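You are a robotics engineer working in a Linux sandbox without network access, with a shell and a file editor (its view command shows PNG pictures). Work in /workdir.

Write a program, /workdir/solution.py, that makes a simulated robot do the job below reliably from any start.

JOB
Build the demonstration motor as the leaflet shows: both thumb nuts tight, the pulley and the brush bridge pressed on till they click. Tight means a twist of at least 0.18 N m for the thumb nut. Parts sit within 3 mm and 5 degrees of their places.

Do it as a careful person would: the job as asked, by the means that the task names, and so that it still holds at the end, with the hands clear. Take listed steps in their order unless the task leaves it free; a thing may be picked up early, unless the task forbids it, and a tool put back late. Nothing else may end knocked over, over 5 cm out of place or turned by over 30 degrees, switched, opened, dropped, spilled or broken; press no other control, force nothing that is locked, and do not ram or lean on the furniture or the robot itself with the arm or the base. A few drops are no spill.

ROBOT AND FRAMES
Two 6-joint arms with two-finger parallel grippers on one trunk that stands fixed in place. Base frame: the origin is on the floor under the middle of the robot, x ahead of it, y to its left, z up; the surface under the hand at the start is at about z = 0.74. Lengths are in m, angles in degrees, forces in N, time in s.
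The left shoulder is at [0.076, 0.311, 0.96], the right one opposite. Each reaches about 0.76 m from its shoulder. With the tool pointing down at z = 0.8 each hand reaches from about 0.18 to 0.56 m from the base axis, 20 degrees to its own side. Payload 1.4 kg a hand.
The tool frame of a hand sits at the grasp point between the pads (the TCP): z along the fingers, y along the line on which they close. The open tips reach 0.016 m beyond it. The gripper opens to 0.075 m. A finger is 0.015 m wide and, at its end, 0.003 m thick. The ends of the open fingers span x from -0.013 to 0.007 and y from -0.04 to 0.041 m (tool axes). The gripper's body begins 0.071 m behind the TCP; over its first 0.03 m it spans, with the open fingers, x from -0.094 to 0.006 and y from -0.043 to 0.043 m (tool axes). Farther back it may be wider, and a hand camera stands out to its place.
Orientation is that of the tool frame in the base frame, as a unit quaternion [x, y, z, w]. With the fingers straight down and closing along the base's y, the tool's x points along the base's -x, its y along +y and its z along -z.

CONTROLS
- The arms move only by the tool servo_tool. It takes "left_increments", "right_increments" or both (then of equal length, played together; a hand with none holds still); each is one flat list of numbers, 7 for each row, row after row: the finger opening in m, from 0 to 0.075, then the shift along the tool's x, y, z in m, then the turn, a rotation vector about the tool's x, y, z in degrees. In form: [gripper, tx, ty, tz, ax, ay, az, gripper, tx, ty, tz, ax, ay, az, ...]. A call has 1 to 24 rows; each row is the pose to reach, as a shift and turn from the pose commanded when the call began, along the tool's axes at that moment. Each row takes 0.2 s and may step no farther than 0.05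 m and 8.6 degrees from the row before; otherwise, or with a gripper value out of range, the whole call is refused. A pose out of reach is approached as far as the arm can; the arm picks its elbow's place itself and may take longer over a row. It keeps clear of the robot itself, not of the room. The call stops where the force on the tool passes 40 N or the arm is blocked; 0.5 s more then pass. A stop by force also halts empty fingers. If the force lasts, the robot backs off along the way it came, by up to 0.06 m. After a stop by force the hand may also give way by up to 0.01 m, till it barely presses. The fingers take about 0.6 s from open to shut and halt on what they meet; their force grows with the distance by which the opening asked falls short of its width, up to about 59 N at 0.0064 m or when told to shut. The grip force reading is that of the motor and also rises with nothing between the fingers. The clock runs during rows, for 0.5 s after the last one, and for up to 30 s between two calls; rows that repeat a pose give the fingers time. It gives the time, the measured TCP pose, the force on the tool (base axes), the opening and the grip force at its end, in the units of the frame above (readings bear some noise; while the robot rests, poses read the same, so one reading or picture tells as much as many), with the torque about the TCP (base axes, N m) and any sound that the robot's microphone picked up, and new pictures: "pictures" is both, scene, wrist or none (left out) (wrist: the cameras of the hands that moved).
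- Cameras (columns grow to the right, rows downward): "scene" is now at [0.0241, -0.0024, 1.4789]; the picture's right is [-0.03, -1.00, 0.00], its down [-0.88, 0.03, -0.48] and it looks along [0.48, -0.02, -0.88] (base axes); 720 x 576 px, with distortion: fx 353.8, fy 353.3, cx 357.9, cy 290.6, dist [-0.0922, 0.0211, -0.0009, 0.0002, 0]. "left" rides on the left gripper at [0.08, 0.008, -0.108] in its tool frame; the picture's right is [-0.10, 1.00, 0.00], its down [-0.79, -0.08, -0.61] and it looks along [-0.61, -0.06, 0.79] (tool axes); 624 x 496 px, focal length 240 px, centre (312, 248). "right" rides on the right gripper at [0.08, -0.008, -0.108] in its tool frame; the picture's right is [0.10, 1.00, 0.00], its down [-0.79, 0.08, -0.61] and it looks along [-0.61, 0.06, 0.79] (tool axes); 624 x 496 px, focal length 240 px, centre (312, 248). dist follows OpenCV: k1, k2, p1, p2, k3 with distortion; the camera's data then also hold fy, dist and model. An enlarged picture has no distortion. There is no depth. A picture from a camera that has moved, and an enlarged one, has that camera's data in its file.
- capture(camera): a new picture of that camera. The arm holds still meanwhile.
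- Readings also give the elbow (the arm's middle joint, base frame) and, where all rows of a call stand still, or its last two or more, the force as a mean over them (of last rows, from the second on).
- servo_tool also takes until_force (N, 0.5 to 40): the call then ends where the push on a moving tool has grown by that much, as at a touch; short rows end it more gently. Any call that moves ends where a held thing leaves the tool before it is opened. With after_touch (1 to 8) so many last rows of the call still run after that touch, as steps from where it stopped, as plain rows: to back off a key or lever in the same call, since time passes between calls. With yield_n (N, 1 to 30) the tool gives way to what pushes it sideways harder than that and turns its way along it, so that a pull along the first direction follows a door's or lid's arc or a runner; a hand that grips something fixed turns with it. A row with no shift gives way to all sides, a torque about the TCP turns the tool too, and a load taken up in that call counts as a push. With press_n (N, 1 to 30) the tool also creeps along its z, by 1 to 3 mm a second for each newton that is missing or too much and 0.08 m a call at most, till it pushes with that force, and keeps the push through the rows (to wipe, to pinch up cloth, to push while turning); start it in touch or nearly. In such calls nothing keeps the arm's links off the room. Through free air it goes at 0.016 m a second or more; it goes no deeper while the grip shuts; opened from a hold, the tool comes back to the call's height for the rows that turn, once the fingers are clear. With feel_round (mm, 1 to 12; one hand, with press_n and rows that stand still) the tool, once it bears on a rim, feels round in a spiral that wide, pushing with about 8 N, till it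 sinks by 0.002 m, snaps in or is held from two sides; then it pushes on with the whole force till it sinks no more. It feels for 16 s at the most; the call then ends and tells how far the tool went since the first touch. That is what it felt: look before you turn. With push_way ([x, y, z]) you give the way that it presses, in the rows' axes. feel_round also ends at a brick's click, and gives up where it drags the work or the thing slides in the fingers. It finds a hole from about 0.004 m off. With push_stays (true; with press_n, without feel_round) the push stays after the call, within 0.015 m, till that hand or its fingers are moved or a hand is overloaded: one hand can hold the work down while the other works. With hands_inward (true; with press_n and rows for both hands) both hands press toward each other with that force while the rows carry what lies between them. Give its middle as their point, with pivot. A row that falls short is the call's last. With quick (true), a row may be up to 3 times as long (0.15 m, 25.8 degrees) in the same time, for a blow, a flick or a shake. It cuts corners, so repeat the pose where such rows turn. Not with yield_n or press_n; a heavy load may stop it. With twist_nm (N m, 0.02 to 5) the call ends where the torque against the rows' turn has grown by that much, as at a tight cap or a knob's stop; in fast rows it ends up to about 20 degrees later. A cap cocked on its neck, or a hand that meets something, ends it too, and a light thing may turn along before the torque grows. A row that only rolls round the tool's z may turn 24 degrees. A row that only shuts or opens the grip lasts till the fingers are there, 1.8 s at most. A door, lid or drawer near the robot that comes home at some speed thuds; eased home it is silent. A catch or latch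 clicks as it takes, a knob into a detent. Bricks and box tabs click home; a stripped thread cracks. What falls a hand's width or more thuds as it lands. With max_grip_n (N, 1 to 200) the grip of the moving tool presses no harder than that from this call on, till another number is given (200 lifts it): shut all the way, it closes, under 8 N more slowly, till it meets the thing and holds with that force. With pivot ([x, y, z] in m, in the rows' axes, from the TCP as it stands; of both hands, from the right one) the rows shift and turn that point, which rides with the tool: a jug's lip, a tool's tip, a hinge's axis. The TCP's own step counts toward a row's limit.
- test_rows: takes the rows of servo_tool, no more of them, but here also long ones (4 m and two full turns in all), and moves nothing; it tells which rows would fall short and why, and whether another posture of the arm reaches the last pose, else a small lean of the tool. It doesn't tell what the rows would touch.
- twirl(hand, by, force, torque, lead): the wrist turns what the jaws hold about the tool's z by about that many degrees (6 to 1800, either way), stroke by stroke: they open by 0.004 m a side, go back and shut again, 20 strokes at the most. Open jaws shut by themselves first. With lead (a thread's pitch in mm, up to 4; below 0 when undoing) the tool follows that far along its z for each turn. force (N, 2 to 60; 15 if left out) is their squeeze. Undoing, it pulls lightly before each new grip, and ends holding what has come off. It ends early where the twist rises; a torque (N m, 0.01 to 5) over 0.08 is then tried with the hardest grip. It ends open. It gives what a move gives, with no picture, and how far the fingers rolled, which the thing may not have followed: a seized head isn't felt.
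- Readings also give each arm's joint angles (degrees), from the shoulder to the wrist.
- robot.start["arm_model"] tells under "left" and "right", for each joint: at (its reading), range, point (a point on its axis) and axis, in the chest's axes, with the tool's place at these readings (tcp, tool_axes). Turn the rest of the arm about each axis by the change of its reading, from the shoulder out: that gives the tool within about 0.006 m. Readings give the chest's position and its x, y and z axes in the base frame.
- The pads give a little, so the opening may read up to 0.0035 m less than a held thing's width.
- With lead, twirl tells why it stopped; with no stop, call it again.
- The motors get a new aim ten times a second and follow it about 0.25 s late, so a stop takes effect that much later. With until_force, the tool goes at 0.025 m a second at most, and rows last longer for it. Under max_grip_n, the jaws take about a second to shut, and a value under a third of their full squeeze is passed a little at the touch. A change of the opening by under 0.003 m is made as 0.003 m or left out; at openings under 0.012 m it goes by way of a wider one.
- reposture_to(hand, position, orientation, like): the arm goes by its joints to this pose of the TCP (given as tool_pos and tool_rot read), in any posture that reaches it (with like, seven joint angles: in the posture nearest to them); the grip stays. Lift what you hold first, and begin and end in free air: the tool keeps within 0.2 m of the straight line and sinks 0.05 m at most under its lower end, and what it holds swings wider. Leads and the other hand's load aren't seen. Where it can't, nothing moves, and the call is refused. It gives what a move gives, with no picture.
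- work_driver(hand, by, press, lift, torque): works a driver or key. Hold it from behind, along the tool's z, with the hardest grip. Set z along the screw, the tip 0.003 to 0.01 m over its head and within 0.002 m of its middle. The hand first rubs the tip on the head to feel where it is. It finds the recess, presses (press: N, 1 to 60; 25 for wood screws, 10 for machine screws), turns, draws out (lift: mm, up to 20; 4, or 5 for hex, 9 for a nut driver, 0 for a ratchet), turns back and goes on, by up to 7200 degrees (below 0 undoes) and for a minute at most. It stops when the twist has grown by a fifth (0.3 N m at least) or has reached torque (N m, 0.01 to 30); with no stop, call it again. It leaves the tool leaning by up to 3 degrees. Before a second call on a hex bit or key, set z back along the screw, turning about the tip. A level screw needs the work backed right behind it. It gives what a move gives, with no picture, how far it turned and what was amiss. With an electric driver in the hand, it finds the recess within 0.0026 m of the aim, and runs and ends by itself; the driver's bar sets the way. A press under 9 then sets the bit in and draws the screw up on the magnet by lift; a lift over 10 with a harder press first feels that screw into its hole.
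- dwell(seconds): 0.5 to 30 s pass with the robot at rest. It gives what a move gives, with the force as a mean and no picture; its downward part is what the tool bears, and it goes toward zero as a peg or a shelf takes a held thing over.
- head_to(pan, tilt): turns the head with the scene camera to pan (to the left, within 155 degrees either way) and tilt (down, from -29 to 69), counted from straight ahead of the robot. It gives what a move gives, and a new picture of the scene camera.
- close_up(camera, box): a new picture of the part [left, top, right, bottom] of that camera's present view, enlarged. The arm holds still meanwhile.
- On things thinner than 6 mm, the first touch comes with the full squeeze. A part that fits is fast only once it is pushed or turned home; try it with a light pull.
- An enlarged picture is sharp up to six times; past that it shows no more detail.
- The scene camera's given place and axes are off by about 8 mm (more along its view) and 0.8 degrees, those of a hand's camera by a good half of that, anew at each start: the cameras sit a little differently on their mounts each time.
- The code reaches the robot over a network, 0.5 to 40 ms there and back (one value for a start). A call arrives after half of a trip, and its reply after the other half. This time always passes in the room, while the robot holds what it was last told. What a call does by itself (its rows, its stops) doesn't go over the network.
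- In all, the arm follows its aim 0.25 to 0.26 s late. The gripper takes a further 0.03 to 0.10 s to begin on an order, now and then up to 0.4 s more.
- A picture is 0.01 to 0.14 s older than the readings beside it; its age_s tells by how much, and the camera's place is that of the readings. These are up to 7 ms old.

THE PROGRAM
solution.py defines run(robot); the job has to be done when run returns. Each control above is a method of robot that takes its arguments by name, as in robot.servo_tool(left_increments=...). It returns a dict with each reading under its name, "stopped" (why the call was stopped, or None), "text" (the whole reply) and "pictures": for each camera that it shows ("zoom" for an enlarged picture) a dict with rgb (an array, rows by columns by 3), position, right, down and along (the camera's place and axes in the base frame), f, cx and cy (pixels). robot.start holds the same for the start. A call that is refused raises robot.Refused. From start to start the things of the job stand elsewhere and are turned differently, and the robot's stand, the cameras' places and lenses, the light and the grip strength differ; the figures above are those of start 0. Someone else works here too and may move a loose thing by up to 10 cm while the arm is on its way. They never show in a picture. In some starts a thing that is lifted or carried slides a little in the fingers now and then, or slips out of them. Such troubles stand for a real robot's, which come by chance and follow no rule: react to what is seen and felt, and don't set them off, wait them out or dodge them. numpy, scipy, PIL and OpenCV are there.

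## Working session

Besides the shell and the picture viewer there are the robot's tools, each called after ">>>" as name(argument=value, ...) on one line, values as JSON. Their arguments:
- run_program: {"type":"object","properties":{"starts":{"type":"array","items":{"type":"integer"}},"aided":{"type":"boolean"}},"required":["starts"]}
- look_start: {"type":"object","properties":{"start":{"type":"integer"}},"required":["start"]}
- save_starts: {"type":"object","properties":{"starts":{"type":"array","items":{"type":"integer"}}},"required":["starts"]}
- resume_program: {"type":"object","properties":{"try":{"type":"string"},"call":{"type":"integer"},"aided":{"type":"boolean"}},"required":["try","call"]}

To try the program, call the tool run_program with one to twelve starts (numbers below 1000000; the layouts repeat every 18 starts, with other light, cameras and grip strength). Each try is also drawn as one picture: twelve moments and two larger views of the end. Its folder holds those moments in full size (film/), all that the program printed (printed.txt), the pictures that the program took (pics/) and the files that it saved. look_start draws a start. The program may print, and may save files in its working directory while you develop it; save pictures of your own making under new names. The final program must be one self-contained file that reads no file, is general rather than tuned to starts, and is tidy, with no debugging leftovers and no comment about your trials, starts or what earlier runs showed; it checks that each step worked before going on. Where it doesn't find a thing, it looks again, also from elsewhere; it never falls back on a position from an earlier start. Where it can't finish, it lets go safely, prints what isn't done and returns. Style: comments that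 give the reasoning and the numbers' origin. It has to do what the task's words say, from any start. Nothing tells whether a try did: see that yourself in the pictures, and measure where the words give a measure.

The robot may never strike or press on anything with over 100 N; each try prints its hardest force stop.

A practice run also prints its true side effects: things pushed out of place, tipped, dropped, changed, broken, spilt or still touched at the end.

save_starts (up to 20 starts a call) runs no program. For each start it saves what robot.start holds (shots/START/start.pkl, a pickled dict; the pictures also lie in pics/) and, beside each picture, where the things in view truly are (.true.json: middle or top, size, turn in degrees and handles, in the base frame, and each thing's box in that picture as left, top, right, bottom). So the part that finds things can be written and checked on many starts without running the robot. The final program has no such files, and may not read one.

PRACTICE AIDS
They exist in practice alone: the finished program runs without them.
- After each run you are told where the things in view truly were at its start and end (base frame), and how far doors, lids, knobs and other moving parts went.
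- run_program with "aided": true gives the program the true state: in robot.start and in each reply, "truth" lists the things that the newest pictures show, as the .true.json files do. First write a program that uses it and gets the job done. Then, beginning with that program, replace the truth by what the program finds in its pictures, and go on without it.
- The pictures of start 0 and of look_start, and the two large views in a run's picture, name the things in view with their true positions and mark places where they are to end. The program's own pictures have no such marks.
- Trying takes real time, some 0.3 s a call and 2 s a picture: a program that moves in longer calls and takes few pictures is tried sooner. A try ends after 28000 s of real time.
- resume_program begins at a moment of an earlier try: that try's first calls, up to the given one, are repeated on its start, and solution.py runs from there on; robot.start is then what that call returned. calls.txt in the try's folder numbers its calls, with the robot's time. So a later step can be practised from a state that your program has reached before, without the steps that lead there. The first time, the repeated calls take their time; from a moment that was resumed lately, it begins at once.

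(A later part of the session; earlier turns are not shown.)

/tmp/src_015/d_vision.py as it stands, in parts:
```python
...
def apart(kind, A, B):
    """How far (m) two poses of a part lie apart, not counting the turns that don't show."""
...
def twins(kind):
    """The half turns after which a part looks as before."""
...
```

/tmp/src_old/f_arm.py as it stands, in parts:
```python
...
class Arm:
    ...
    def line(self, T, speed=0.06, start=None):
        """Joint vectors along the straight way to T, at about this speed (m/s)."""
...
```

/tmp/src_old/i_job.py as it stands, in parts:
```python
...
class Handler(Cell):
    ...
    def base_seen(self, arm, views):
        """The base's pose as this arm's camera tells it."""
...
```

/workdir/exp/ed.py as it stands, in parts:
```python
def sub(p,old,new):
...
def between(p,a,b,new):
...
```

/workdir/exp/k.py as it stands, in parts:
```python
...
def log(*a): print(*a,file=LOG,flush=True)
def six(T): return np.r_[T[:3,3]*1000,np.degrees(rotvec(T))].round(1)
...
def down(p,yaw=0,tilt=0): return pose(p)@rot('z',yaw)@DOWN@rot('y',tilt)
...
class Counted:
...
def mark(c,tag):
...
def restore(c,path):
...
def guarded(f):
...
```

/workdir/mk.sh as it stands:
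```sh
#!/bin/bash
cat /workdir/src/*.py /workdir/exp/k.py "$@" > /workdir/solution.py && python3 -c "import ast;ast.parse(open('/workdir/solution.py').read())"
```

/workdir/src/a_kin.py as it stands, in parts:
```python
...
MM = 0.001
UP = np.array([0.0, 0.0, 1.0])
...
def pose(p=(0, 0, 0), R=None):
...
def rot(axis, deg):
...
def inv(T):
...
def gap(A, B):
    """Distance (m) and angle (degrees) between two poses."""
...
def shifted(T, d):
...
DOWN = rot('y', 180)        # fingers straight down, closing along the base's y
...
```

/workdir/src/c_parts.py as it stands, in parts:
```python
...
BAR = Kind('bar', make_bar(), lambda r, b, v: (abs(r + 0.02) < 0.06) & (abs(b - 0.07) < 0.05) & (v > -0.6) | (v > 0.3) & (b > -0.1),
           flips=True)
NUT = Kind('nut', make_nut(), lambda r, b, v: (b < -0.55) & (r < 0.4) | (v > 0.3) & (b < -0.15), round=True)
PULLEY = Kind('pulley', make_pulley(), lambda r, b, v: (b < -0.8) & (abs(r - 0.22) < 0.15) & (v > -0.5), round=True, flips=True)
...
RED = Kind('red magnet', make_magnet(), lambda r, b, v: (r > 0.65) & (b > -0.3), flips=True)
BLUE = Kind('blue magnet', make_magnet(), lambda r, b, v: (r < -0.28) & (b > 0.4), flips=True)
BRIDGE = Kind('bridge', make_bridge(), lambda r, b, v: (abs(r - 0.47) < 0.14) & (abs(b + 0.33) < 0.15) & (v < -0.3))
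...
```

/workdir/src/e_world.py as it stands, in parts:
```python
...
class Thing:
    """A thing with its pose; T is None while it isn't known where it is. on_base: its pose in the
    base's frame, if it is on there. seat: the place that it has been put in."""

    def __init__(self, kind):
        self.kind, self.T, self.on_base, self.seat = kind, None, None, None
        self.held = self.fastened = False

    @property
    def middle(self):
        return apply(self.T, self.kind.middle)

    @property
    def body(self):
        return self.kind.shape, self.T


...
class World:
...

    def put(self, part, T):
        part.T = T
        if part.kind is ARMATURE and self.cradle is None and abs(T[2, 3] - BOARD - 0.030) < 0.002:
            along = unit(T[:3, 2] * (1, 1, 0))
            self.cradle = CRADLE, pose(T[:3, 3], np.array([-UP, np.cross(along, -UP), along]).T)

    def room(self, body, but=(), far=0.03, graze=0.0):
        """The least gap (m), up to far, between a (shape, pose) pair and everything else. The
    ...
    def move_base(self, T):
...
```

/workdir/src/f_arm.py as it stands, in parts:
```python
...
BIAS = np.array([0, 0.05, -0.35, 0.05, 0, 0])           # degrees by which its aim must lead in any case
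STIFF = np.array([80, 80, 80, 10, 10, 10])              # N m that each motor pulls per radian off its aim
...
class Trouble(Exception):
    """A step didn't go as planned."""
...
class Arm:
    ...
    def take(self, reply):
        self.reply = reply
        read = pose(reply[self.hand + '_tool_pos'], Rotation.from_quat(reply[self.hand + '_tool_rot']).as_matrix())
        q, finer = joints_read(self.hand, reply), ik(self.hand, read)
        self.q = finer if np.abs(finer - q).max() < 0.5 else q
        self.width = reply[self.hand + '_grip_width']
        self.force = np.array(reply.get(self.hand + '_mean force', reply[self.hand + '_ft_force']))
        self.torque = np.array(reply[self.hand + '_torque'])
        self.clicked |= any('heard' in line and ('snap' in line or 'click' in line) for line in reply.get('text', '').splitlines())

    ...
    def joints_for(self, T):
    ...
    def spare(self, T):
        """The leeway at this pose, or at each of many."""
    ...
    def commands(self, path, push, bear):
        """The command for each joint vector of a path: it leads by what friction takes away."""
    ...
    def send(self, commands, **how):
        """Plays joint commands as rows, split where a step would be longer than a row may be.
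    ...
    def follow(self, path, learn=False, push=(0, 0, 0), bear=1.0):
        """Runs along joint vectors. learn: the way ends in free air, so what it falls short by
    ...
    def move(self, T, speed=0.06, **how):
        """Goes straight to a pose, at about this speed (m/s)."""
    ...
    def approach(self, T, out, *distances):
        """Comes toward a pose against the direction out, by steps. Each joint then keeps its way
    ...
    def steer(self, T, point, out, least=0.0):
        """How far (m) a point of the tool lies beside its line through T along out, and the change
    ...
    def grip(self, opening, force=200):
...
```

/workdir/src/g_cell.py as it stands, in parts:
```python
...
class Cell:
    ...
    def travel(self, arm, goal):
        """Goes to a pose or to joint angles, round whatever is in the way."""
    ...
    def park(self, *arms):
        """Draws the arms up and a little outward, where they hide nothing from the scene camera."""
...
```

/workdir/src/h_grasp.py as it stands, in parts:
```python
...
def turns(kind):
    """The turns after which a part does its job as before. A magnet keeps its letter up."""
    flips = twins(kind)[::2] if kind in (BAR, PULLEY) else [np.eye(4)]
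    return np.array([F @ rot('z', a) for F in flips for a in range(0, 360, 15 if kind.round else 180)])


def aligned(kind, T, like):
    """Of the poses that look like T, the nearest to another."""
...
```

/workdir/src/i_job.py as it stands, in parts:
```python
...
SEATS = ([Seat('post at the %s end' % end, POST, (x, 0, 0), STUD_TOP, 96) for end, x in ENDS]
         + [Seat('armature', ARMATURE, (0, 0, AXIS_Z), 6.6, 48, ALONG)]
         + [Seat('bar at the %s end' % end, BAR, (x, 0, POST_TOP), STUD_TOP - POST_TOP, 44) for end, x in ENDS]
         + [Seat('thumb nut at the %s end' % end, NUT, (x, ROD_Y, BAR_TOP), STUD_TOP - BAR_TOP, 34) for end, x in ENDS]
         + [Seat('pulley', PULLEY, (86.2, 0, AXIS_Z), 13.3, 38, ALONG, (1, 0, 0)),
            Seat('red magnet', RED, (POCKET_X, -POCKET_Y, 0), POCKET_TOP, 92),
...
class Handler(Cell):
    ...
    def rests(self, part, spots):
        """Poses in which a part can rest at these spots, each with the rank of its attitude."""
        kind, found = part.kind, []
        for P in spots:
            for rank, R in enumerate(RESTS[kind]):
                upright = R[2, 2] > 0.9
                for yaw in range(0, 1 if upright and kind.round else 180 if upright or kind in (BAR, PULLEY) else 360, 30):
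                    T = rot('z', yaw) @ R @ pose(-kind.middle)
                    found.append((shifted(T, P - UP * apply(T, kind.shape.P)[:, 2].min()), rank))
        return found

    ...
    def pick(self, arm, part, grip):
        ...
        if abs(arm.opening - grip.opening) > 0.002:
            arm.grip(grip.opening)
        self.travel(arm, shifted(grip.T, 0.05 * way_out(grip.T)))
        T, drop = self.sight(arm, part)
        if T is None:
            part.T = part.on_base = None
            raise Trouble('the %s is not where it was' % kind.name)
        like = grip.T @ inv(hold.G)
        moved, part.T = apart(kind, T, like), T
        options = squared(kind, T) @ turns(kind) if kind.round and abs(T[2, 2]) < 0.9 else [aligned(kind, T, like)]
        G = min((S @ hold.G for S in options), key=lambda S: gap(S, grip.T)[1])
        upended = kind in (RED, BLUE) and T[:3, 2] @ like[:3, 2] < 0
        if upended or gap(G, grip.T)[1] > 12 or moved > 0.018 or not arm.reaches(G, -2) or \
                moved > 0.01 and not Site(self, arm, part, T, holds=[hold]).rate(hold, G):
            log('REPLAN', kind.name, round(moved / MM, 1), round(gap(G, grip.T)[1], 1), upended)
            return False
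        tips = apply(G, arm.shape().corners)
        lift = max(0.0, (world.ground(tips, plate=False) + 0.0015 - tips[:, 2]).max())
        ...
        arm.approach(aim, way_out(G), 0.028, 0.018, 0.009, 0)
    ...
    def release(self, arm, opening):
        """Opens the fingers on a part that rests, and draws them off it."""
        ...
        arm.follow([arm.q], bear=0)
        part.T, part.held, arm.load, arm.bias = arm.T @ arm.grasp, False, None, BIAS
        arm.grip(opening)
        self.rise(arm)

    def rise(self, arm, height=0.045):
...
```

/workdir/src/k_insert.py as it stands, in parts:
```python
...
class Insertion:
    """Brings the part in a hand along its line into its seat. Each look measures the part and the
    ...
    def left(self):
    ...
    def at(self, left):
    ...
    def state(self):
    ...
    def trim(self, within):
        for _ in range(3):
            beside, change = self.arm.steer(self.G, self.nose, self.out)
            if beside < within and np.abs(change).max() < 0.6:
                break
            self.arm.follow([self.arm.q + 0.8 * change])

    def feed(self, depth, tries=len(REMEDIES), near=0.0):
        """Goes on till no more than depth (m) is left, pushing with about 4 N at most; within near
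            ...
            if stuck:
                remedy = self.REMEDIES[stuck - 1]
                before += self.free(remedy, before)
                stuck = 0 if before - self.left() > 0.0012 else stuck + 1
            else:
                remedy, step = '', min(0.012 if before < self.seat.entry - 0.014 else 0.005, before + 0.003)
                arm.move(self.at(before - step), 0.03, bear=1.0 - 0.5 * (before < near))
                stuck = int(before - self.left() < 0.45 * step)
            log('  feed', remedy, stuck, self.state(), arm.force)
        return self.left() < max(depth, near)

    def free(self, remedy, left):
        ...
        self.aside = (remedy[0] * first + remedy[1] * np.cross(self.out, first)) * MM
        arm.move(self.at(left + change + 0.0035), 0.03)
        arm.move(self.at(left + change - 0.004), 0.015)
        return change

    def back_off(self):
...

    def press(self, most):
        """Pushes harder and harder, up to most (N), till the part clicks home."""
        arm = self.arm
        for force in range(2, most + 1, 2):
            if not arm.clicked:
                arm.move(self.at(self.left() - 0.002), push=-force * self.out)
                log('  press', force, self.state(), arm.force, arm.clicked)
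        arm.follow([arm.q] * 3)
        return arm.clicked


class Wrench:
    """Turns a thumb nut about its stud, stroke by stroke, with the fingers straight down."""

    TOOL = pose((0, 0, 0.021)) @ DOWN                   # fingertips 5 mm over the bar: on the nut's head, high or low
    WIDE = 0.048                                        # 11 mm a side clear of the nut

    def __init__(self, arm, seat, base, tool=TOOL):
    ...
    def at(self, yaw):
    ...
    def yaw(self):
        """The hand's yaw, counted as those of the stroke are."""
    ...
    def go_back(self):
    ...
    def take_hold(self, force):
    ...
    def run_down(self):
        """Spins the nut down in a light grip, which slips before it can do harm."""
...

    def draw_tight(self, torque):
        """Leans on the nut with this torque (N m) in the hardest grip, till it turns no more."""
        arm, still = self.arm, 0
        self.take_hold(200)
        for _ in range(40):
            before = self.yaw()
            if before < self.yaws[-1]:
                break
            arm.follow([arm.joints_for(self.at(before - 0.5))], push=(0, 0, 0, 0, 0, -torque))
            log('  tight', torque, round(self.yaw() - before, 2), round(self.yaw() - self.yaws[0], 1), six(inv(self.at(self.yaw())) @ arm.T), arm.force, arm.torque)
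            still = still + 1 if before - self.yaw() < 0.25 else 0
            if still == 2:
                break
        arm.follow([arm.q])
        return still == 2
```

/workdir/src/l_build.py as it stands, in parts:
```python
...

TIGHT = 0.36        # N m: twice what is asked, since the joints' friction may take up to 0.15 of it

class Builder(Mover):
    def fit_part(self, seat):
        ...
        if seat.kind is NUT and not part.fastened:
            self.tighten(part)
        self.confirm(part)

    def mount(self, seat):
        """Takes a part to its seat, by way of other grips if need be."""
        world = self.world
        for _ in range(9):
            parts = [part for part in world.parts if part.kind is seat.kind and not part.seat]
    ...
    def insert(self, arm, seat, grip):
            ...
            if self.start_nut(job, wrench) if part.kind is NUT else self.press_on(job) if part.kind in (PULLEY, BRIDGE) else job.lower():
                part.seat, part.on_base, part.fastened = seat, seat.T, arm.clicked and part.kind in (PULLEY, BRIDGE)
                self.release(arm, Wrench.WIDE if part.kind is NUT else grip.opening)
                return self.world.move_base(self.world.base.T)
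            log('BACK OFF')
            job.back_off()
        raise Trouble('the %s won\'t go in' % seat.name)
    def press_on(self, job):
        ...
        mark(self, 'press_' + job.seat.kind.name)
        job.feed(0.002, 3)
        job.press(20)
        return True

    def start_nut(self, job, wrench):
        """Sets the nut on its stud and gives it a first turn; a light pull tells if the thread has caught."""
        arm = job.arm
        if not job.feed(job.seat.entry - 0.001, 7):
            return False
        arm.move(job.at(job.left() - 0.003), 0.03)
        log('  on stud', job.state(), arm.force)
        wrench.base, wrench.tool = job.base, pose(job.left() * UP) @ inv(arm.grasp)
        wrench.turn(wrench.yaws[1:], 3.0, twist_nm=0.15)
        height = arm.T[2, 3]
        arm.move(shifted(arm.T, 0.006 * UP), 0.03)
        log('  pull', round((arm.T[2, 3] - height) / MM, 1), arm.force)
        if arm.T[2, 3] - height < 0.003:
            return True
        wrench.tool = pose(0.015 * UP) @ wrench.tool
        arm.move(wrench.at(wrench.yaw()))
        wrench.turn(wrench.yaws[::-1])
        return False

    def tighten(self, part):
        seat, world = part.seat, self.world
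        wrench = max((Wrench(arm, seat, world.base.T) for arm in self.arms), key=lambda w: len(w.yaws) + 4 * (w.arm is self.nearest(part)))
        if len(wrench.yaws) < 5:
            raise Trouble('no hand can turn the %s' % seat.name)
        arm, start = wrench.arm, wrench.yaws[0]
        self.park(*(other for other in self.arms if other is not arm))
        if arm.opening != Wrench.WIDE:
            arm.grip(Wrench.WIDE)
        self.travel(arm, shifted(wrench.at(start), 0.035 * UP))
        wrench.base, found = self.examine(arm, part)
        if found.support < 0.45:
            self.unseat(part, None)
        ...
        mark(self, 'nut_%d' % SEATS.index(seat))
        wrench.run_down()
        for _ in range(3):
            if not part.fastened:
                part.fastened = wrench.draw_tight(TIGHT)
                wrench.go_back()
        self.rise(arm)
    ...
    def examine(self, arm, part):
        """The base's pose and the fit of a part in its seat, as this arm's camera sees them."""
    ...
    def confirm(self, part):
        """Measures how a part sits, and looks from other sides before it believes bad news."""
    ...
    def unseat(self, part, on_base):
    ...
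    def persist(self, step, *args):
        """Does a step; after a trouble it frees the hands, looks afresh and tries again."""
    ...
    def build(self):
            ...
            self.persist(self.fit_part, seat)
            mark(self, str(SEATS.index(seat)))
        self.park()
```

```bash
cd /workdir && sed -n 76,164p src/e_world.py; sed -n 226,243p src/d_vision.py; sed -n 100,161p src/a_kin.py
```

```text
        return least

    def move_base(self, T):
        self.base.T = pose((*T[:2, 3], PLATE)) @ rot('z', yaw_of(T))
        for part in self.parts:
            if part.on_base is not None:
                part.T = self.base.T @ part.on_base

    def ground(self, P, plate=True):
        """The height of the table, a board or the base's plate under these points."""
        z = np.full(len(P), TABLE)
        slabs = [(shape.corners.max(0), T, BOARD) for shape, T in self.boards]
        if plate and self.base.T is not None:
            slabs.append((BASE.high, self.base.T, PLATE))
        for half, T, height in slabs:
            z[np.all(np.abs(apply(inv(T), P)[:, :2]) < half[:2], axis=1)] = height
        return z

    def rested(self, kind, T, eye):
        """The pose, moved along the line of sight till the thing rests on what is under it: one
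        picture tells a thing's direction well, but its distance badly."""
        for _ in range(2):
            P, ray = apply(T, kind.shape.P), apply(T, kind.middle) - eye
            # Points within 2 mm of a board's edge may as well lie beside it.
            under = np.min([self.ground(P + d) for d in np.c_[circle(0.002, 4), np.zeros(4)]], axis=0)
            lift = (under - P[:, 2]).max()
            if kind is ARMATURE and abs(T[2, 2]) < 0.05 and under.max() == BOARD:
                lift = BOARD + 0.030 - T[2, 3]          # its axis in the cradle
            T = shifted(T, ray * lift / ray[2])
        return T

    def propped(self, thing, T):
        """Whether a board's edge or another thing is near enough to hold this one at a slant."""
        P = apply(T, thing.kind.shape.P[::3])
        under = [self.ground(P + d) for d in np.c_[circle(0.003, 4), np.zeros(4)]]
        return np.ptp(under) > 0 or any(depth_in(shape, apply(inv(S), P)).max() > -0.004 for shape, S in self.bodies([thing]))

    def refine(self, thing, T, view, reach=0.004, others=None):
        """Fits a thing that rests on the table. Only a hand's camera is near enough to tell its height."""
        kind, others = thing.kind, self.bodies([thing]) if others is None else others
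        close = np.linalg.norm(view.eye - T[:3, 3]) < 0.45
        for again in (False, True):
            if kind is not BASE and not (close and again):
                T = self.rested(kind, T, view.eye)
            found = fit(kind.shape, T, [view], others, reach, (T, (0.01, 0.01, 0.02 if kind is BASE else 0.005 if close else 0.002, 10, 10, 10)))
            T, reach = found.T, 0.002
            if found.support < 0.4 - 0.15 * close:
                break
        found = self.judge(kind, right_way_up(kind, found, view, others), view, others)
        if kind is not BASE and not close:
            found.T = self.rested(kind, found.T, view.eye)
        if not lies_flat(kind, T):
            found.support *= 0.97 if self.propped(thing, self.rested(kind, found.T, view.eye)) else 0.85
        return found

    @staticmethod
    def judge(kind, found, view, others):
        """Lowers a fit's support where little of the thing is in sight or its colour is wrong."""
        P = apply(found.T, kind.shape.filling)
        uv = view.project(P)
        seen = view.inside(uv) & ~hidden(view.eye, P, others)
        colour = view.smooth(1)[tuple(uv[seen].astype(int).T[::-1])]
        share = kind.paint(*tones(colour, view.white)).mean() if seen.any() else 0.0
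        found.support *= min(1.0, 0.6 + share) * min(1.0, 0.4 + 1.5 * seen.mean())
        if kind is BASE:                                # red and blue on the right sides?
            uv = view.project(apply(found.T, [[(x * MM, k * (POCKET_Y + y) * MM, 0.011) for x in range(-10, 36, 5) for y in (-12, 12)]
                                              for k in (-1, 1)]))
            uv = np.clip(uv, 0, view.size - 1).astype(int)
            r, b, _ = tones(view.smooth(1)[uv[..., 1], uv[..., 0]], view.white)
            found.support *= 1.0 if (r - b)[0].mean() > (r - b)[1].mean() + 0.3 else 0.5
        return found

    def near(self, thing, view, centre, reach):
        """The best fit within reach of centre: lying flat, if that fits well, else in any attitude."""
        kind, others, best = thing.kind, self.bodies([thing]), Fit(None, -1)
        flat = np.abs(kind.attitudes[:, 2]).max(1) > 0.999
        for attitudes in (kind.attitudes[flat], kind.attitudes[~flat]):
            if len(attitudes) and best.support < 0.87:
                for T in search(kind, attitudes, view, centre, reach, others):
                    best = max(best, self.refine(thing, T, view, 0.003 + 0.04 * kind.radius, others), key=lambda f: f.support)
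        return best

    def find(self, thing, view, tries=4):
        """The best fit of a thing at the largest patches of its colour that nothing else explains."""
        kind = thing.kind
        height = PLATE + BASE.middle[2] if kind is BASE else BOARD + 0.5 * np.median(kind.size)
        px = view.f / np.linalg.norm(view.on_level(view.size / 2, height) - view.eye)
        # A part may lie on the base's plate, so only what stands on the plate is left out.
        known = [(shape, T) for shape, T in self.bodies([thing]) if shape is not BASE.shape or kind in (RED, BLUE, BAR)]
    return poses


def apart(kind, A, B):
    """How far (m) two poses of a part lie apart, not counting the turns that don't show."""
    if kind.round:
        ends = kind.middle + np.outer((-1, 1), UP) * kind.radius
        a, b = apply(A, ends), apply(B, ends)
        return min(np.linalg.norm(a - c, axis=1).max() for c in (b, b[::-1])[:1 + kind.flips])
    a = apply(A, kind.shape.corners)
    return min(np.linalg.norm(a - apply(B @ S, kind.shape.corners), axis=1).max()
               for S in twins(kind)[:1 if kind is BASE else 4])


def twins(kind):
    """The half turns after which a part looks as before."""
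    axes = 'zxy' if kind.flips else 'z'
    return [np.eye(4)] + [pose(kind.middle) @ rot(axis, 180) @ pose(-kind.middle) for axis in axes]

def joints_read(hand, reading):
    q = np.delete(np.array(reading[hand + '_joint angles'], float), 2)
    return q if hand == 'right' else np.array([-q[0], q[1], q[2], q[3], 180 - q[4], -q[5]])


def links(hand, q):
    """Frames at the shoulder, the elbow, the wrist's pitch joint, its middle and the TCP."""
    shoulder = pose((0.06, 0.3 * SIDE[hand], SHOULDER_Z)) @ rot('z', q[0]) @ pose((SHOULDER_R, 0, 0)) @ rot('y', q[1])
    elbow = shoulder @ pose((0, 0, UPPER_ARM)) @ rot('y', q[2] - 90)
    pitch = elbow @ pose((0.245, 0, 0.06)) @ rot('y', q[3] - 90)
    wrist = pitch @ pose((0, 0, -WRIST)) @ rot('x', 90 - q[4])
    return shoulder, elbow, pitch, wrist, wrist @ rot('z', -q[5]) @ DOWN @ pose(TCP_FROM_WRIST)


def fk(hand, q):
    return links(hand, q)[-1]


def ik(hand, T):
    """Elbow-up joint angles for one TCP pose or many; not numbers where the arm is too short."""
    x, z = np.moveaxis(T[..., :3, 0], -1, 0), np.moveaxis(T[..., :3, 2], -1, 0)
    w = np.moveaxis(T[..., :3, 3] - T[..., :3, :3] @ TCP_FROM_WRIST - (0.06, 0.3 * SIDE[hand], SHOULDER_Z), -1, 0)
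    q1 = np.arctan2(w[1], w[0])
    c1, s1 = np.cos(q1), np.sin(q1)
    pitch = np.arctan2(-z[2], z[0] * c1 + z[1] * s1)
    r = np.hypot(w[0], w[1]) - SHOULDER_R - WRIST * np.cos(pitch)
    h = w[2] + WRIST * np.sin(pitch)
    c = (r * r + h * h - UPPER_ARM ** 2 - FOREARM ** 2) / (2 * UPPER_ARM * FOREARM)
    bend = np.arccos(np.where(np.abs(c) <= 1, c, np.nan))
    q2 = np.degrees(np.arctan2(r, h) - np.arctan2(FOREARM * np.sin(bend), UPPER_ARM + FOREARM * c))
    q3 = np.degrees(bend) + FOREARM_BEND
    q4 = wrap(np.degrees(pitch) + 90 - q2 - q3)
    q5 = np.degrees(np.arccos(np.clip(z[1] * c1 - z[0] * s1, -1, 1)))
    x0 = -np.array([np.sin(pitch) * c1, np.sin(pitch) * s1, np.cos(pitch)])     # the tool's x with no roll
    q6 = np.degrees(np.arctan2(-(x0 * np.moveaxis(T[..., :3, 1], -1, 0)).sum(0), (x0 * x).sum(0)))
    return np.stack([np.degrees(q1), q2, q3, q4, q5, q6], -1)


def slack(q):
    """Degrees left to the nearest joint limit; a nearly straight elbow counts as one."""
    return np.nan_to_num(np.minimum(np.minimum(q - Q_LOW, Q_HIGH - q).min(-1), q[..., 2] - FOREARM_BEND - 12), nan=-90.0)


# The hand's corners (camera, body, fingertips) and the wrist, in the tool's frame, and the radius
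# that each stands for; the last radius is that of the forearm's end.
CORNERS = np.array([(x, k * y, z) for k in (-1, 1) for x, y, z in ((114, 30, -112), (98, 30, -91), (80, 30, -145), (-94, 60, -60),
                                                                  (-40, 60, -60), (9, 60, -60), (0, 35, 16))] + [(-44, 0, -166)]) * MM
RADII = np.r_[np.zeros(14), 0.06, 0.06]
STAND = np.array([0.155, 0.435, 0.855])     # the front corner of the robot's platform, as its cameras see it


def berth(hand, T, q, walls):
    """How far (m) the hand and the forearm stay from the platform, the arms' feet and the walls."""
    q1, upper, fore = np.radians([q[..., 0], q[..., 1], q[..., 1] + q[..., 2] - FOREARM_BEND])
    r = SHOULDER_R + UPPER_ARM * np.sin(upper) + FOREARM * np.sin(fore)
    end = np.stack([0.06 + r * np.cos(q1), 0.3 * SIDE[hand] + r * np.sin(q1), SHOULDER_Z + UPPER_ARM * np.cos(upper) + FOREARM * np.cos(fore)], -1)
    P = np.concatenate([CORNERS @ np.swapaxes(T[..., :3, :3], -1, -2) + T[..., None, :3, 3], end[..., None, :]], -2)
    x, y, z = P[..., 0], np.abs(P[..., 1]), P[..., 2]
    gaps = [np.max([x - STAND[0], y - STAND[1], z - STAND[2]], 0), np.maximum(np.hypot(x - 0.06, y - 0.3) - 0.06, z - 1.02)]
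    gaps += [-(P[..., :2] @ wall[:2] + wall[2]) for wall in walls]
    return np.nan_to_num((np.min(gaps, 0) - RADII).min(-1))
```

```bash
cd /workdir && grep -n "turn\|tight\|CHECK" runs/017_start0/log.txt | sed 's/  */ /g; s/stopped in row.*grew.*/TW/' | awk 'NR>=22 && NR<=31 || NR>=48 && NR<=62 || (NR>62 && NR<160 && NR%4==0)' | cut -c1-170
```

```text
39: turn 1.3 [ 0.2 -0. -0.3 0.1 0.1 -0. ] [ 0.9 -1. -0.4] [-0.01 0.02 0.01] w 47.6 None
40: tight 0.36 -0.77 0.9 [ 1.1 0.6 -0. 0.1 0.1 -0. ] [ 0.9 -0.7 0.1] [0.1 0.06 0.11]
41: tight 0.36 -0.1 0.8 [ 0.3 0.2 -0.2 0.1 0.1 -0. ] [-0.1 -1.2 -0.1] [0.19 0.12 0.08]
42: tight 0.36 -0.31 0.5 [ 0.3 0.2 -0.2 0.1 0.1 -0. ] [ 1. -1.6 -0.4] [0.19 0.07 0.06]
43: tight 0.36 -0.1 0.4 [ 0.1 0.1 -0.2 0.1 0.1 -0. ] [-0.8 -1.3 -0.5] [0.23 0.14 0.07]
44: tight 0.36 -0.26 0.1 [ 0.1 0.1 -0.2 0.1 -0. -0. ] [-0.3 -0.5 0.1] [0.21 0.14 0.13]
45: tight 0.36 -0.16 -0.0 [ 0.3 0.2 -0.2 0.2 -0. -0. ] [-0.8 -0.4 0. ] [0.25 0.13 0.1 ]
46: tight 0.36 -0.1 -0.1 [ 0.3 0.2 -0.2 0.2 -0. -0. ] [-0.3 -1.4 -0.4] [0.24 0.12 0.07]
47: turn 0.7 [-0.1 -0.3 -0. 0.1 0.1 -0. ] [ 0.2 0. -0.6] [-0.03 0.02 -0.01] w 48.4 None
50:CHECKPOINT 5 call 89 sim 509 wall 287 cpu 4
82: turn 0.8 [-1.3 1.1 2.1 0.3 -0.6 0. ] [ 1.8 -0.6 -0.6] [-0.14 -0.05 0.03] w 25.0 None
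83: turn 0.3 [-2. 0.2 2.6 -0. -0.2 -0. ] [ 1.9 -0.8 -0.6] [0.03 0.02 0. ] w 48.0 None
84: turn 0.8 [-2.7 1.2 2.3 0.3 -0.7 0. ] [ 1.1 -0.5 0.8] [-0.14 -0.08 0.03] w 23.4 None
85: turn 0.3 [-2.2 -0.1 2.4 -0. -0.2 -0. ] [ 1. -1.4 0.7] [-0.01 0. 0. ] w 47.6 None
88: turn 40.2 [-2.2 0.1 2.4 0. -0.8 0. ] [ 0. 0.9 -0.4] [0.05 0.11 0. ] w 25.4 TW
89: turn -0.2 [ 1. -3.6 0.9 0.1 -0.4 -0. ] [ 0.9 -1.2 0.4] [0. 0.04 0. ] w 48.4 None
90: tight 0.36 -1.72 -2.1 [ 2.1 0.1 0.9 -0.1 -0.2 -0. ] [ 1.7 -0.7 0.8] [0.17 0.24 0.11]
91: tight 0.36 -1.08 -3.2 [ 2.2 0.5 1.1 -0.1 -0.2 -0. ] [0.2 0.9 0. ] [0.15 0.4 0.15]
92: tight 0.36 -1.24 -4.4 [ 2.7 0.8 1. -0.1 -0.3 -0. ] [-1.4 0.7 -1.2] [-0.08 0.07 0.14]
93: tight 0.36 -1.65 -6.0 [ 2.5 0.7 1. -0.1 -0.3 -0. ] [-1.5 0.9 -2.5] [-0.17 -0.11 0.15]
94: tight 0.36 -1.24 -7.3 [ 2.1 0.5 1.4 -0.2 -0.2 -0. ] [-1.8 0.3 -1.3] [0.23 0.32 0.11]
95: tight 0.36 -1.24 -8.5 [ 1.8 0.7 0.9 -0.1 -0.2 -0. ] [-1.2 0.5 -3.1] [-0.1 -0.13 0.15]
96: tight 0.36 -1.28 -9.8 [ 2.8 0.6 1.1 -0.3 -0.2 -0. ] [-1.8 1.8 -0.1] [-0.15 -0.3 0.16]
97: tight 0.36 -1.24 -11.0 [ 2.1 0.4 0.7 0. -0.2 -0. ] [ 1.4 -1.4 -1.3] [0.18 0.32 0.17]
98: tight 0.36 -1.08 -12.1 [ 2.6 0.7 1.1 -0.2 -0.2 -0. ] [-2.3 0.8 0. ] [-0.07 -0.22 0.19]
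100: tight 0.36 -1.18 -14.7 [ 2.1 0.2 0.6 -0.2 -0.2 -0. ] [-0.5 -1.2 -2.9] [0.21 0.24 0.2 ]
104: tight 0.36 -0.67 -18.3 [ 2.4 0.2 0.7 -0.2 -0.2 -0. ] [-1.7 -0.7 0.5] [-0.01 0.18 0.25]
108: tight 0.36 -1.34 -23.3 [ 1.8 0.2 0.6 -0.2 -0.2 -0. ] [-0.1 -0.3 -0.3] [-0.03 0.05 0.16]
112: tight 0.36 -2.68 -31.7 [ 0.7 0.1 1.2 -0.4 -0.1 -0. ] [-2.1 2.1 0.2] [-0.04 -0.06 0.02]
116: tight 0.36 -0.58 -37.4 [-0.6 0.1 0.7 -0.1 -0. -0. ] [ 0.1 -0.6 0.2] [0.11 0.28 0.23]
120: tight 0.36 -0.36 -38.8 [-0.3 0.1 0.5 -0.3 -0.1 -0. ] [-2.3 1.7 -0.5] [-0.2 -0.14 0.26]
124: tight 0.36 -0.36 -40.2 [-0.7 -0. 0.7 -0.1 -0.2 -0. ] [ 0.1 -0.4 -0.5] [0.29 0.12 0.29]
128: tight 0.36 -0.25 -41.3 [-0.5 0.1 0.6 -0.1 -0.2 -0. ] [ 0.1 -0.6 -0.2] [0.11 0.06 0.27]
132: tight 0.36 -0.41 -1.0 [ 3.3 0.3 0.4 -0.4 -0.1 -0. ] [0.5 0.5 0.2] [0.08 0.17 0.34]
136: tight 0.36 -0.25 -2.2 [ 3.1 0.4 0.5 -0.2 -0. -0. ] [ 0.2 -0.2 -0.4] [0.14 0.23 0.28]
140: tight 0.36 -0.41 -3.6 [ 2.8 0.4 0.4 -0.2 -0.1 -0. ] [-1.9 0.2 -1.3] [-0.27 -0.14 0.33]
144: tight 0.36 -0.32 -5.0 [ 3. 0.4 0.4 -0. 0. -0. ] [ 0. -0.4 0.9] [0.17 0.16 0.3 ]
148: tight 0.36 -0.25 -6.3 [ 2.6 0.3 0.5 -0.2 0. -0. ] [-0.9 -1.4 -0.4] [0.03 0.17 0.32]
152: tight 0.36 -0.16 -7.3 [ 2.7 0.3 0.3 -0.2 -0.1 -0. ] [-1.9 0. -2.6] [-0.04 0. 0.38]
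156: tight 0.36 -0.26 -8.4 [ 2.7 0.6 0.5 -0.2 -0. -0. ] [-0.5 -1.3 0.5] [0.19 0.11 0.36]
160: tight 0.36 -0.26 -9.4 [ 2.4 0.3 0.4 -0.1 0. -0. ] [-2.4 -0.3 -1.5] [-0.14 -0.1 0.39]
164: tight 0.36 -0.31 -10.5 [ 2.5 0.4 0.4 -0.2 -0. -0. ] [-0.5 -1. 0.3] [0.04 0.22 0.4 ]
168: tight 0.36 -0.26 -11.5 [ 2.4 -0.1 0.5 -0.2 0.1 -0. ] [-3.1 0.8 -0.6] [-0.24 -0.12 0.38]
172: tight 0.36 -2.39 -2.3 [ 3.7 0.5 1.1 -0.2 -0. -0. ] [0.7 0. 0.1] [ 0.04 -0.08 -0.01]
176: tight 0.36 -0.41 -8.4 [ 3.1 0.5 1.1 -0.4 0. -0. ] [-1.6 -0.3 0.1] [0.02 0.04 0.33]
180: tight 0.36 -0.25 -9.9 [ 2.8 0.4 1. -0.3 -0.1 -0. ] [-0.2 -0.8 0.1] [0.04 0.03 0.38]
184: turn 0.1 [ 1.7 -3.3 0.8 0.2 -0.1 -0. ] [ 1.3 -0.6 0.2] [-0.01 0.02 0.02] w 48.0 None
297:CHECKPOINT 7b call 447 sim 1011 wall 1053 cpu 16
```

```bash
cd /workdir
python3 - <<'E'
import sys; sys.path.insert(0,'/workdir/exp')
from ed import *
# --- faces
sub('e_world.py','''    """A thing with its pose; T is None while it isn't known where it is. on_base: its pose in the
    base's frame, if it is on there. seat: the place that it has been put in."""''','''    """A thing with its pose; T is None while it isn't known where it is. on_base: its pose in the
    base's frame, if it is on there. seat: the place that it has been put in. top: the way that its
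    upper face pointed when it was last let go of."""''')
sub('e_world.py',"self.held = self.fastened = False\n","self.held, self.fastened, self.top = False, False, UP\n")
sub('e_world.py','''    def put(self, part, T):
        part.T = T
''','''    def put(self, part, T):
        if part.kind in (BAR, PULLEY) and T[:3, 2] @ (part.top + 0.3 * UP) < 0:      # their faces look alike
            T = T @ twins(part.kind)[2]
        part.T = T
''')
sub('h_grasp.py','''    """The turns after which a part does its job as before. A magnet keeps its letter up."""
    flips = twins(kind)[::2] if kind in (BAR, PULLEY) else [np.eye(4)]
    return np.array([F @ rot('z', a) for F in flips for a in range(0, 360, 15 if kind.round else 180)])''','''    """The turns after which a part does its job as before. None may go in upside down: even the
    pulley, whose faces look alike, catches only with the one that it lay on toward the collar."""
    return np.array([rot('z', a) for a in range(0, 360, 15 if kind.round else 180)])''')
sub('i_job.py',"180 if upright or kind in (BAR, PULLEY) else 360","180 if upright else 360")
sub('i_job.py','''        moved, part.T = apart(kind, T, like), T
''','''        world.put(part, T)
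        moved, T = apart(kind, T, like), part.T
''')
sub('i_job.py',"upended = kind in (RED, BLUE) and T[:3, 2] @ like[:3, 2] < 0","upended = kind.flips and T[:3, 2] @ like[:3, 2] < 0")
sub('i_job.py',"        part.T, part.held, arm.load, arm.bias = arm.T @ arm.grasp, False, None, BIAS\n","        part.T, part.held, arm.load, arm.bias = arm.T @ arm.grasp, False, None, BIAS\n        part.top = part.T[:3, 2]\n")
sub('l_build.py','''        self.world.move_base(self.world.base.T)
        raise Trouble('the %s doesn\\'t sit in its place' % name)''','''        self.world.move_base(self.world.base.T)
        part.top = UP if on_base is None else part.T[:3, 2]
        raise Trouble('the %s doesn\\'t sit in its place' % name)''')
sub('l_build.py',"            base, found = self.examine(arm, part)\n            if found.support > 0.55:","            base, found = self.examine(arm, part)\n            if found.support > 0.55:")
# --- sounds
sub('f_arm.py','''        self.clicked |= any('heard' in line and ('snap' in line or 'click' in line) for line in reply.get('text', '').splitlines())''',
'''        heard = ' '.join(line for line in reply.get('text', '').splitlines() if line.startswith('heard'))
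        self.clicked = (self.clicked or 'snap' in heard or 'click' in heard) and 'pop' not in heard''')
# --- insertion
sub('k_insert.py',"beside, change = self.arm.steer(self.G, self.nose, self.out)","beside, change = self.arm.steer(self.at(0), self.nose, self.out)")
sub('k_insert.py','''                remedy = self.REMEDIES[stuck - 1]
''','''                remedy = self.REMEDIES[stuck - 1]
                if remedy == 'wiggle' and self.seat.kind is PULLEY and before > self.seat.entry - 0.003:
                    remedy = 0, 0                       # no weight holds it to the shaft's end, so it would only stray
''')
sub('k_insert.py','''                arm.move(self.at(before - step), 0.03, bear=1.0 - 0.5 * (before < near))
                stuck = int(before - self.left() < 0.45 * step)
''','''                arm.move(self.at(before - step), 0.03, bear=1.0 - 0.5 * (before < near))
                stuck = int(before - self.left() < 0.45 * step)
                if not stuck and self.left() > self.seat.entry + 0.001:
                    self.trim(0.0008)
''')
sub('k_insert.py','''        arm.move(self.at(left + change + 0.0035), 0.03)
        arm.move(self.at(left + change - 0.004), 0.015)''','''        arm.move(self.at(left + change + 0.0035), 0.03)
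        if self.left() > self.seat.entry + 0.0005:
            self.trim(0.0008)
        arm.move(self.at(left + change - 0.004), 0.015)''')
between('k_insert.py','    def press(self, most):','class Wrench:','''    def press(self, most):
        """Pushes harder and harder, up to most (N), till the part clicks home, which takes about 15 N.
        A level push of 14 N would slide the base, so from 12 N on the hand also bears down."""
        arm = self.arm
        for force in range(4, most + 1, 2):
            before = self.left()
            push = -force * self.out - max(0, 1.2 * (force - 12)) * (1 - self.out[2]) * UP
            stopped = arm.send(arm.commands([arm.joints_for(self.at(before - d)) for d in (0.001, 0.002, 0.002)], push, 1)[0])
            log('  press', force, self.state(), arm.force, arm.clicked)
            if stopped and not arm.load:
                raise Trouble('the %s slipped out of the fingers' % self.seat.name)
            if arm.clicked or stopped or force > 8 and before - self.left() > 0.004:
                break
        arm.follow([arm.q] * 3)


''')
between('k_insert.py','    def draw_tight(self, torque):','\x00','') if False else None
s=open('/workdir/src/k_insert.py').read()
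s=s[:s.index('    def draw_tight(self, torque):')]+'''    def draw_tight(self, torque):
        """Turns on in the hardest grip till the torque (N m) has read that high three times running.
        Each step is so short that even a nut that stood fast would get only a little more."""
        arm, held = self.arm, 0
        self.take_hold(200)
        aim = self.yaw()
        for step in range(40):
            twist = arm.torque[2]
            held = held + 1 if twist > torque else 0
            if held == 3 or aim < self.yaws[-1] or step > 12 and twist < 0.05:
                break
            aim -= math.degrees(np.clip(torque + 0.06 - twist, -0.05, 0.4) / STIFF[5])
            arm.follow([arm.joints_for(self.at(aim))])
            log('  tight', torque, round(self.yaw() - aim, 2), round(self.yaw() - self.yaws[0], 1), six(inv(self.at(self.yaw())) @ arm.T)[:3], arm.force, arm.torque, 'w %.1f' % (arm.width / MM))
        arm.follow([arm.joints_for(self.at(self.yaw()))])
        return held == 3
'''
open('/workdir/src/k_insert.py','w').write(s)
sub('l_build.py',"TIGHT = 0.36        # N m: twice what is asked, since the joints' friction may take up to 0.15 of it","TIGHT = 0.32        # N m as read: the 0.18 that is asked, and 0.14 that the joints' friction may add to the reading")
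sub('l_build.py','''            self.tighten(part)
        self.confirm(part)
''','''            self.tighten(part)
        if seat.kind is PULLEY and not part.fastened:
            self.squeeze(part)
        if seat.kind is BRIDGE and not part.fastened:
            self.unseat(part, seat.T)
        self.confirm(part)
''')
sub('l_build.py','''                part.seat, part.on_base, part.fastened = seat, seat.T, arm.clicked and part.kind in (PULLEY, BRIDGE)
                self.release(arm, Wrench.WIDE if part.kind is NUT else grip.opening)
                return self.world.move_base(self.world.base.T)
''','''                part.seat, part.on_base, part.fastened = seat, seat.T, arm.clicked and part.kind in (PULLEY, BRIDGE)
                self.release(arm, Wrench.WIDE if part.kind is NUT else grip.opening)
                part.fastened &= arm.clicked
                return self.world.move_base(self.world.base.T)
''')
sub('l_build.py','''        job.feed(0.002, 3)
        job.press(20)
        return True
''','''        job.feed(0.002, 3)
        job.press(18 if job.seat.kind is PULLEY else 22)
        return True

    def squeeze(self, part):
        """Presses the pulley home between the fingers, one on its face and one behind its post, which
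        can't slide the base. If even that gives no click, it has to go on the other way round."""
        base, wide = self.world.base.T, 0.056
        places = [pose((0.0805, y, z)) @ rot('z', yaw) @ DOWN @ rot('y', tilt) @ pose((0, 0, -0.016))
                  for y, z in ((-0.013, 0.046), (-0.006, 0.058)) for yaw in (90, 270) for tilt in range(-45, 46, 15)]
        options = [(min(arm.spare(base @ G), arm.spare(shifted(base @ G, 0.04 * UP))), arm, G) for arm in self.arms for G in places]
        options = [(min(spare, 15) + 3000 * self.room(arm, base @ G, wide, far=0.004), arm, G) for spare, arm, G in options if spare > 3]
        if options:
            _, arm, G = max(options, key=lambda option: option[0])
            self.park(*(other for other in self.arms if other is not arm))
            arm.grip(wide)
            self.travel(arm, shifted(base @ G, 0.04 * UP))
            G, arm.clicked = self.base_seen(arm, part.middle) @ G, False
            arm.approach(G, UP, 0.025, 0.015, 0.007, 0)
            if gap(arm.T, G)[0] > 0.005:
                raise Trouble('the fingers met something beside the pulley')
            for force in (25, 45):
                if not arm.clicked:
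                    arm.grip(0.0, force)
                    log('  squeeze', force, arm.width, arm.clicked, six(inv(G) @ arm.T))
            part.fastened = arm.clicked
            arm.grip(wide)
            self.rise(arm)
        if not part.fastened:
            self.unseat(part, part.seat.T @ twins(PULLEY)[2])
''')
sub('l_build.py','''        wrench.run_down()
        for _ in range(3):
            if not part.fastened:
                part.fastened = wrench.draw_tight(TIGHT)
''','''        for _ in range(3):
            if not part.fastened:
                wrench.run_down()
                part.fastened = wrench.draw_tight(TIGHT)
''')
sub('l_build.py','''            mark(self, str(SEATS.index(seat)))
        self.park()''','''            mark(self, str(SEATS.index(seat)))
        for seat in SEATS:                              # the magnets alone stand loose, so they are checked once more
            if seat.kind in (RED, BLUE):
                self.persist(self.fit_part, seat)
        self.park()
        log('DONE')''')
E
sed -i 's/for p,(T,i) in zip(w.parts,S\[.parts.\]): p.T=T;/for p,(T,i) in zip(w.parts,S["parts"]): p.T=T; p.top=UP if T is None else T[:3,2];/' exp/k.py
cat > exp/x.py <<'E'
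def truth(c,tag):
    r=c.robot.capture(camera='scene')
    log('  T',tag,[(t['name'],t['centre'],t['yaw'],t['tilt']) for t in r.get('truth',[]) if t['name'] in ('pulley','thumb nut','motor base')])
class X(Builder):
    def press_on(self, job):
        if job.seat.kind is not PULLEY: return super().press_on(job)
        job.arm.clicked = False
        if not job.feed(job.seat.entry - 0.005): return False
        job.feed(0.002, 1); job.press(6)
        return True
def run(robot):
    c=X(Counted(robot)); restore(c,'/workdir/runs/017_start0/cp_press_pulley.pkl')
    arm=[a for a in c.arms if a.load][0]; seat=SEATS[7]; base=c.world.base.T
    place=aligned(PULLEY,inv(base)@arm.T@arm.grasp,seat.T); place[:3,3]=seat.T[:3,3]
    job=Insertion(c,arm,seat,place); job.G=shifted(arm.T,-0.0076*job.out)
    def go():
        part=arm.load
        job.feed(0.002,1); job.press(6); c.release(arm,0.05); part.on_base=seat.T; part.seat=seat; c.world.move_base(c.world.base.T)
        c.persist(c.fit_part,seat); truth(c,'pulley'); c.park()
        for i,a in ((5,0),(6,0)):
            a=c.arms[a]; w=Wrench(a,SEATS[i],c.world.base.T); a.grip(w.WIDE)
            c.travel(a,shifted(w.at(w.yaws[0]),0.035*UP)); w.base=c.base_seen(a,w.at(0)[:3,3]); a.approach(w.at(w.yaws[0]),UP,0.02,0.008,0)
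            for tq in (0.32,) if i==6 else (0.32,0.32,0.45,0.6,0.8,1.1):
                ok=w.draw_tight(tq); w.go_back(); a.move(shifted(a.T,0.03*UP)); r=a.robot.capture(camera=a.hand)
                log('  T',[(t['centre'],t['yaw']) for t in r['truth'] if t['name']=='thumb nut']); a.approach(w.at(w.yaws[0]),UP,0.008,0)
                if not ok: break
            c.rise(a)
        c.park()
    guarded(go)
E
./mk.sh exp/x.py; cat exp/ed.py
```

```text
def sub(p,old,new):
    p='/workdir/src/'+p; s=open(p).read(); assert old in s,(p,old[:70]); open(p,'w').write(s.replace(old,new))
def between(p,a,b,new):
    p='/workdir/src/'+p; s=open(p).read(); i=s.index(a); j=s.index(b,i) if b else len(s); open(p,'w').write(s[:i]+new+s[j:])
```

>>> resume_program(try="017_start0", call=656, aided=true)

```text
start 0: the program ran to its end; ended at 1192 s after 195 calls; force stops 0; side effects: none; picture: runs/023_start0/film.png
truly, at the start (base frame, m): motor base middle [0.413, -0.038, 0.785], turned 25.0 degrees; bearing post middle [0.325, 0.225, 0.773], turned 40.0 degrees; bearing bar middle [0.572, 0.262, 0.752], turned 141.0 degrees; bearing post middle [0.532, 0.169, 0.773], turned 141.0 degrees; bearing bar middle [0.453, 0.199, 0.752], turned -51.0 degrees; armature middle [0.327, -0.321, 0.776], turned 1.0 degrees; red magnet middle [0.403, -0.223, 0.781], turned -59.0 degrees; blue magnet middle [0.392, -0.351, 0.781], turned 8.0 degrees; thumb nut middle [0.457, 0.347, 0.753], turned 64.0 degrees; thumb nut middle [0.381, 0.19, 0.753], turned -25.0 degrees; pulley middle [0.566, -0.208, 0.747], turned 11.0 degrees; brush bridge middle [0.528, -0.424, 0.752], turned -51.0 degrees; armature board middle [0.397, -0.32, 0.759], turned -89.0 degrees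; bearing board middle [0.443, 0.26, 0.743], turned -93.0 degrees
truly, at the end (base frame, m): motor base middle [0.349, 0.042, 0.785], turned -4.0 degrees; bearing post middle [0.279, 0.048, 0.785], turned -4.0 degrees; bearing bar middle [0.419, 0.038, 0.818], turned 178.0 degrees; bearing post middle [0.42, 0.038, 0.785], turned 176.0 degrees; bearing bar middle [0.28, 0.048, 0.818], turned -4.0 degrees; armature middle [0.356, 0.042, 0.808], turned -94.0 degrees; red magnet middle [0.403, -0.223, 0.781], turned -59.0 degrees; blue magnet middle [0.392, -0.351, 0.781], turned 8.0 degrees; thumb nut middle [0.281, 0.063, 0.831], turned 56.0 degrees; thumb nut middle [0.42, 0.053, 0.831], turned 38.0 degrees; pulley middle [0.442, 0.036, 0.808], turned 86.0 degrees; brush bridge middle [0.528, -0.424, 0.752], turned -51.0 degrees; armature board middle [0.397, -0.32, 0.759], turned -89.0 degrees; bearing board middle [0.443, 0.26, 0.743], turned -93.0 degrees
Trying again: the pulley doesn't sit in its place
```

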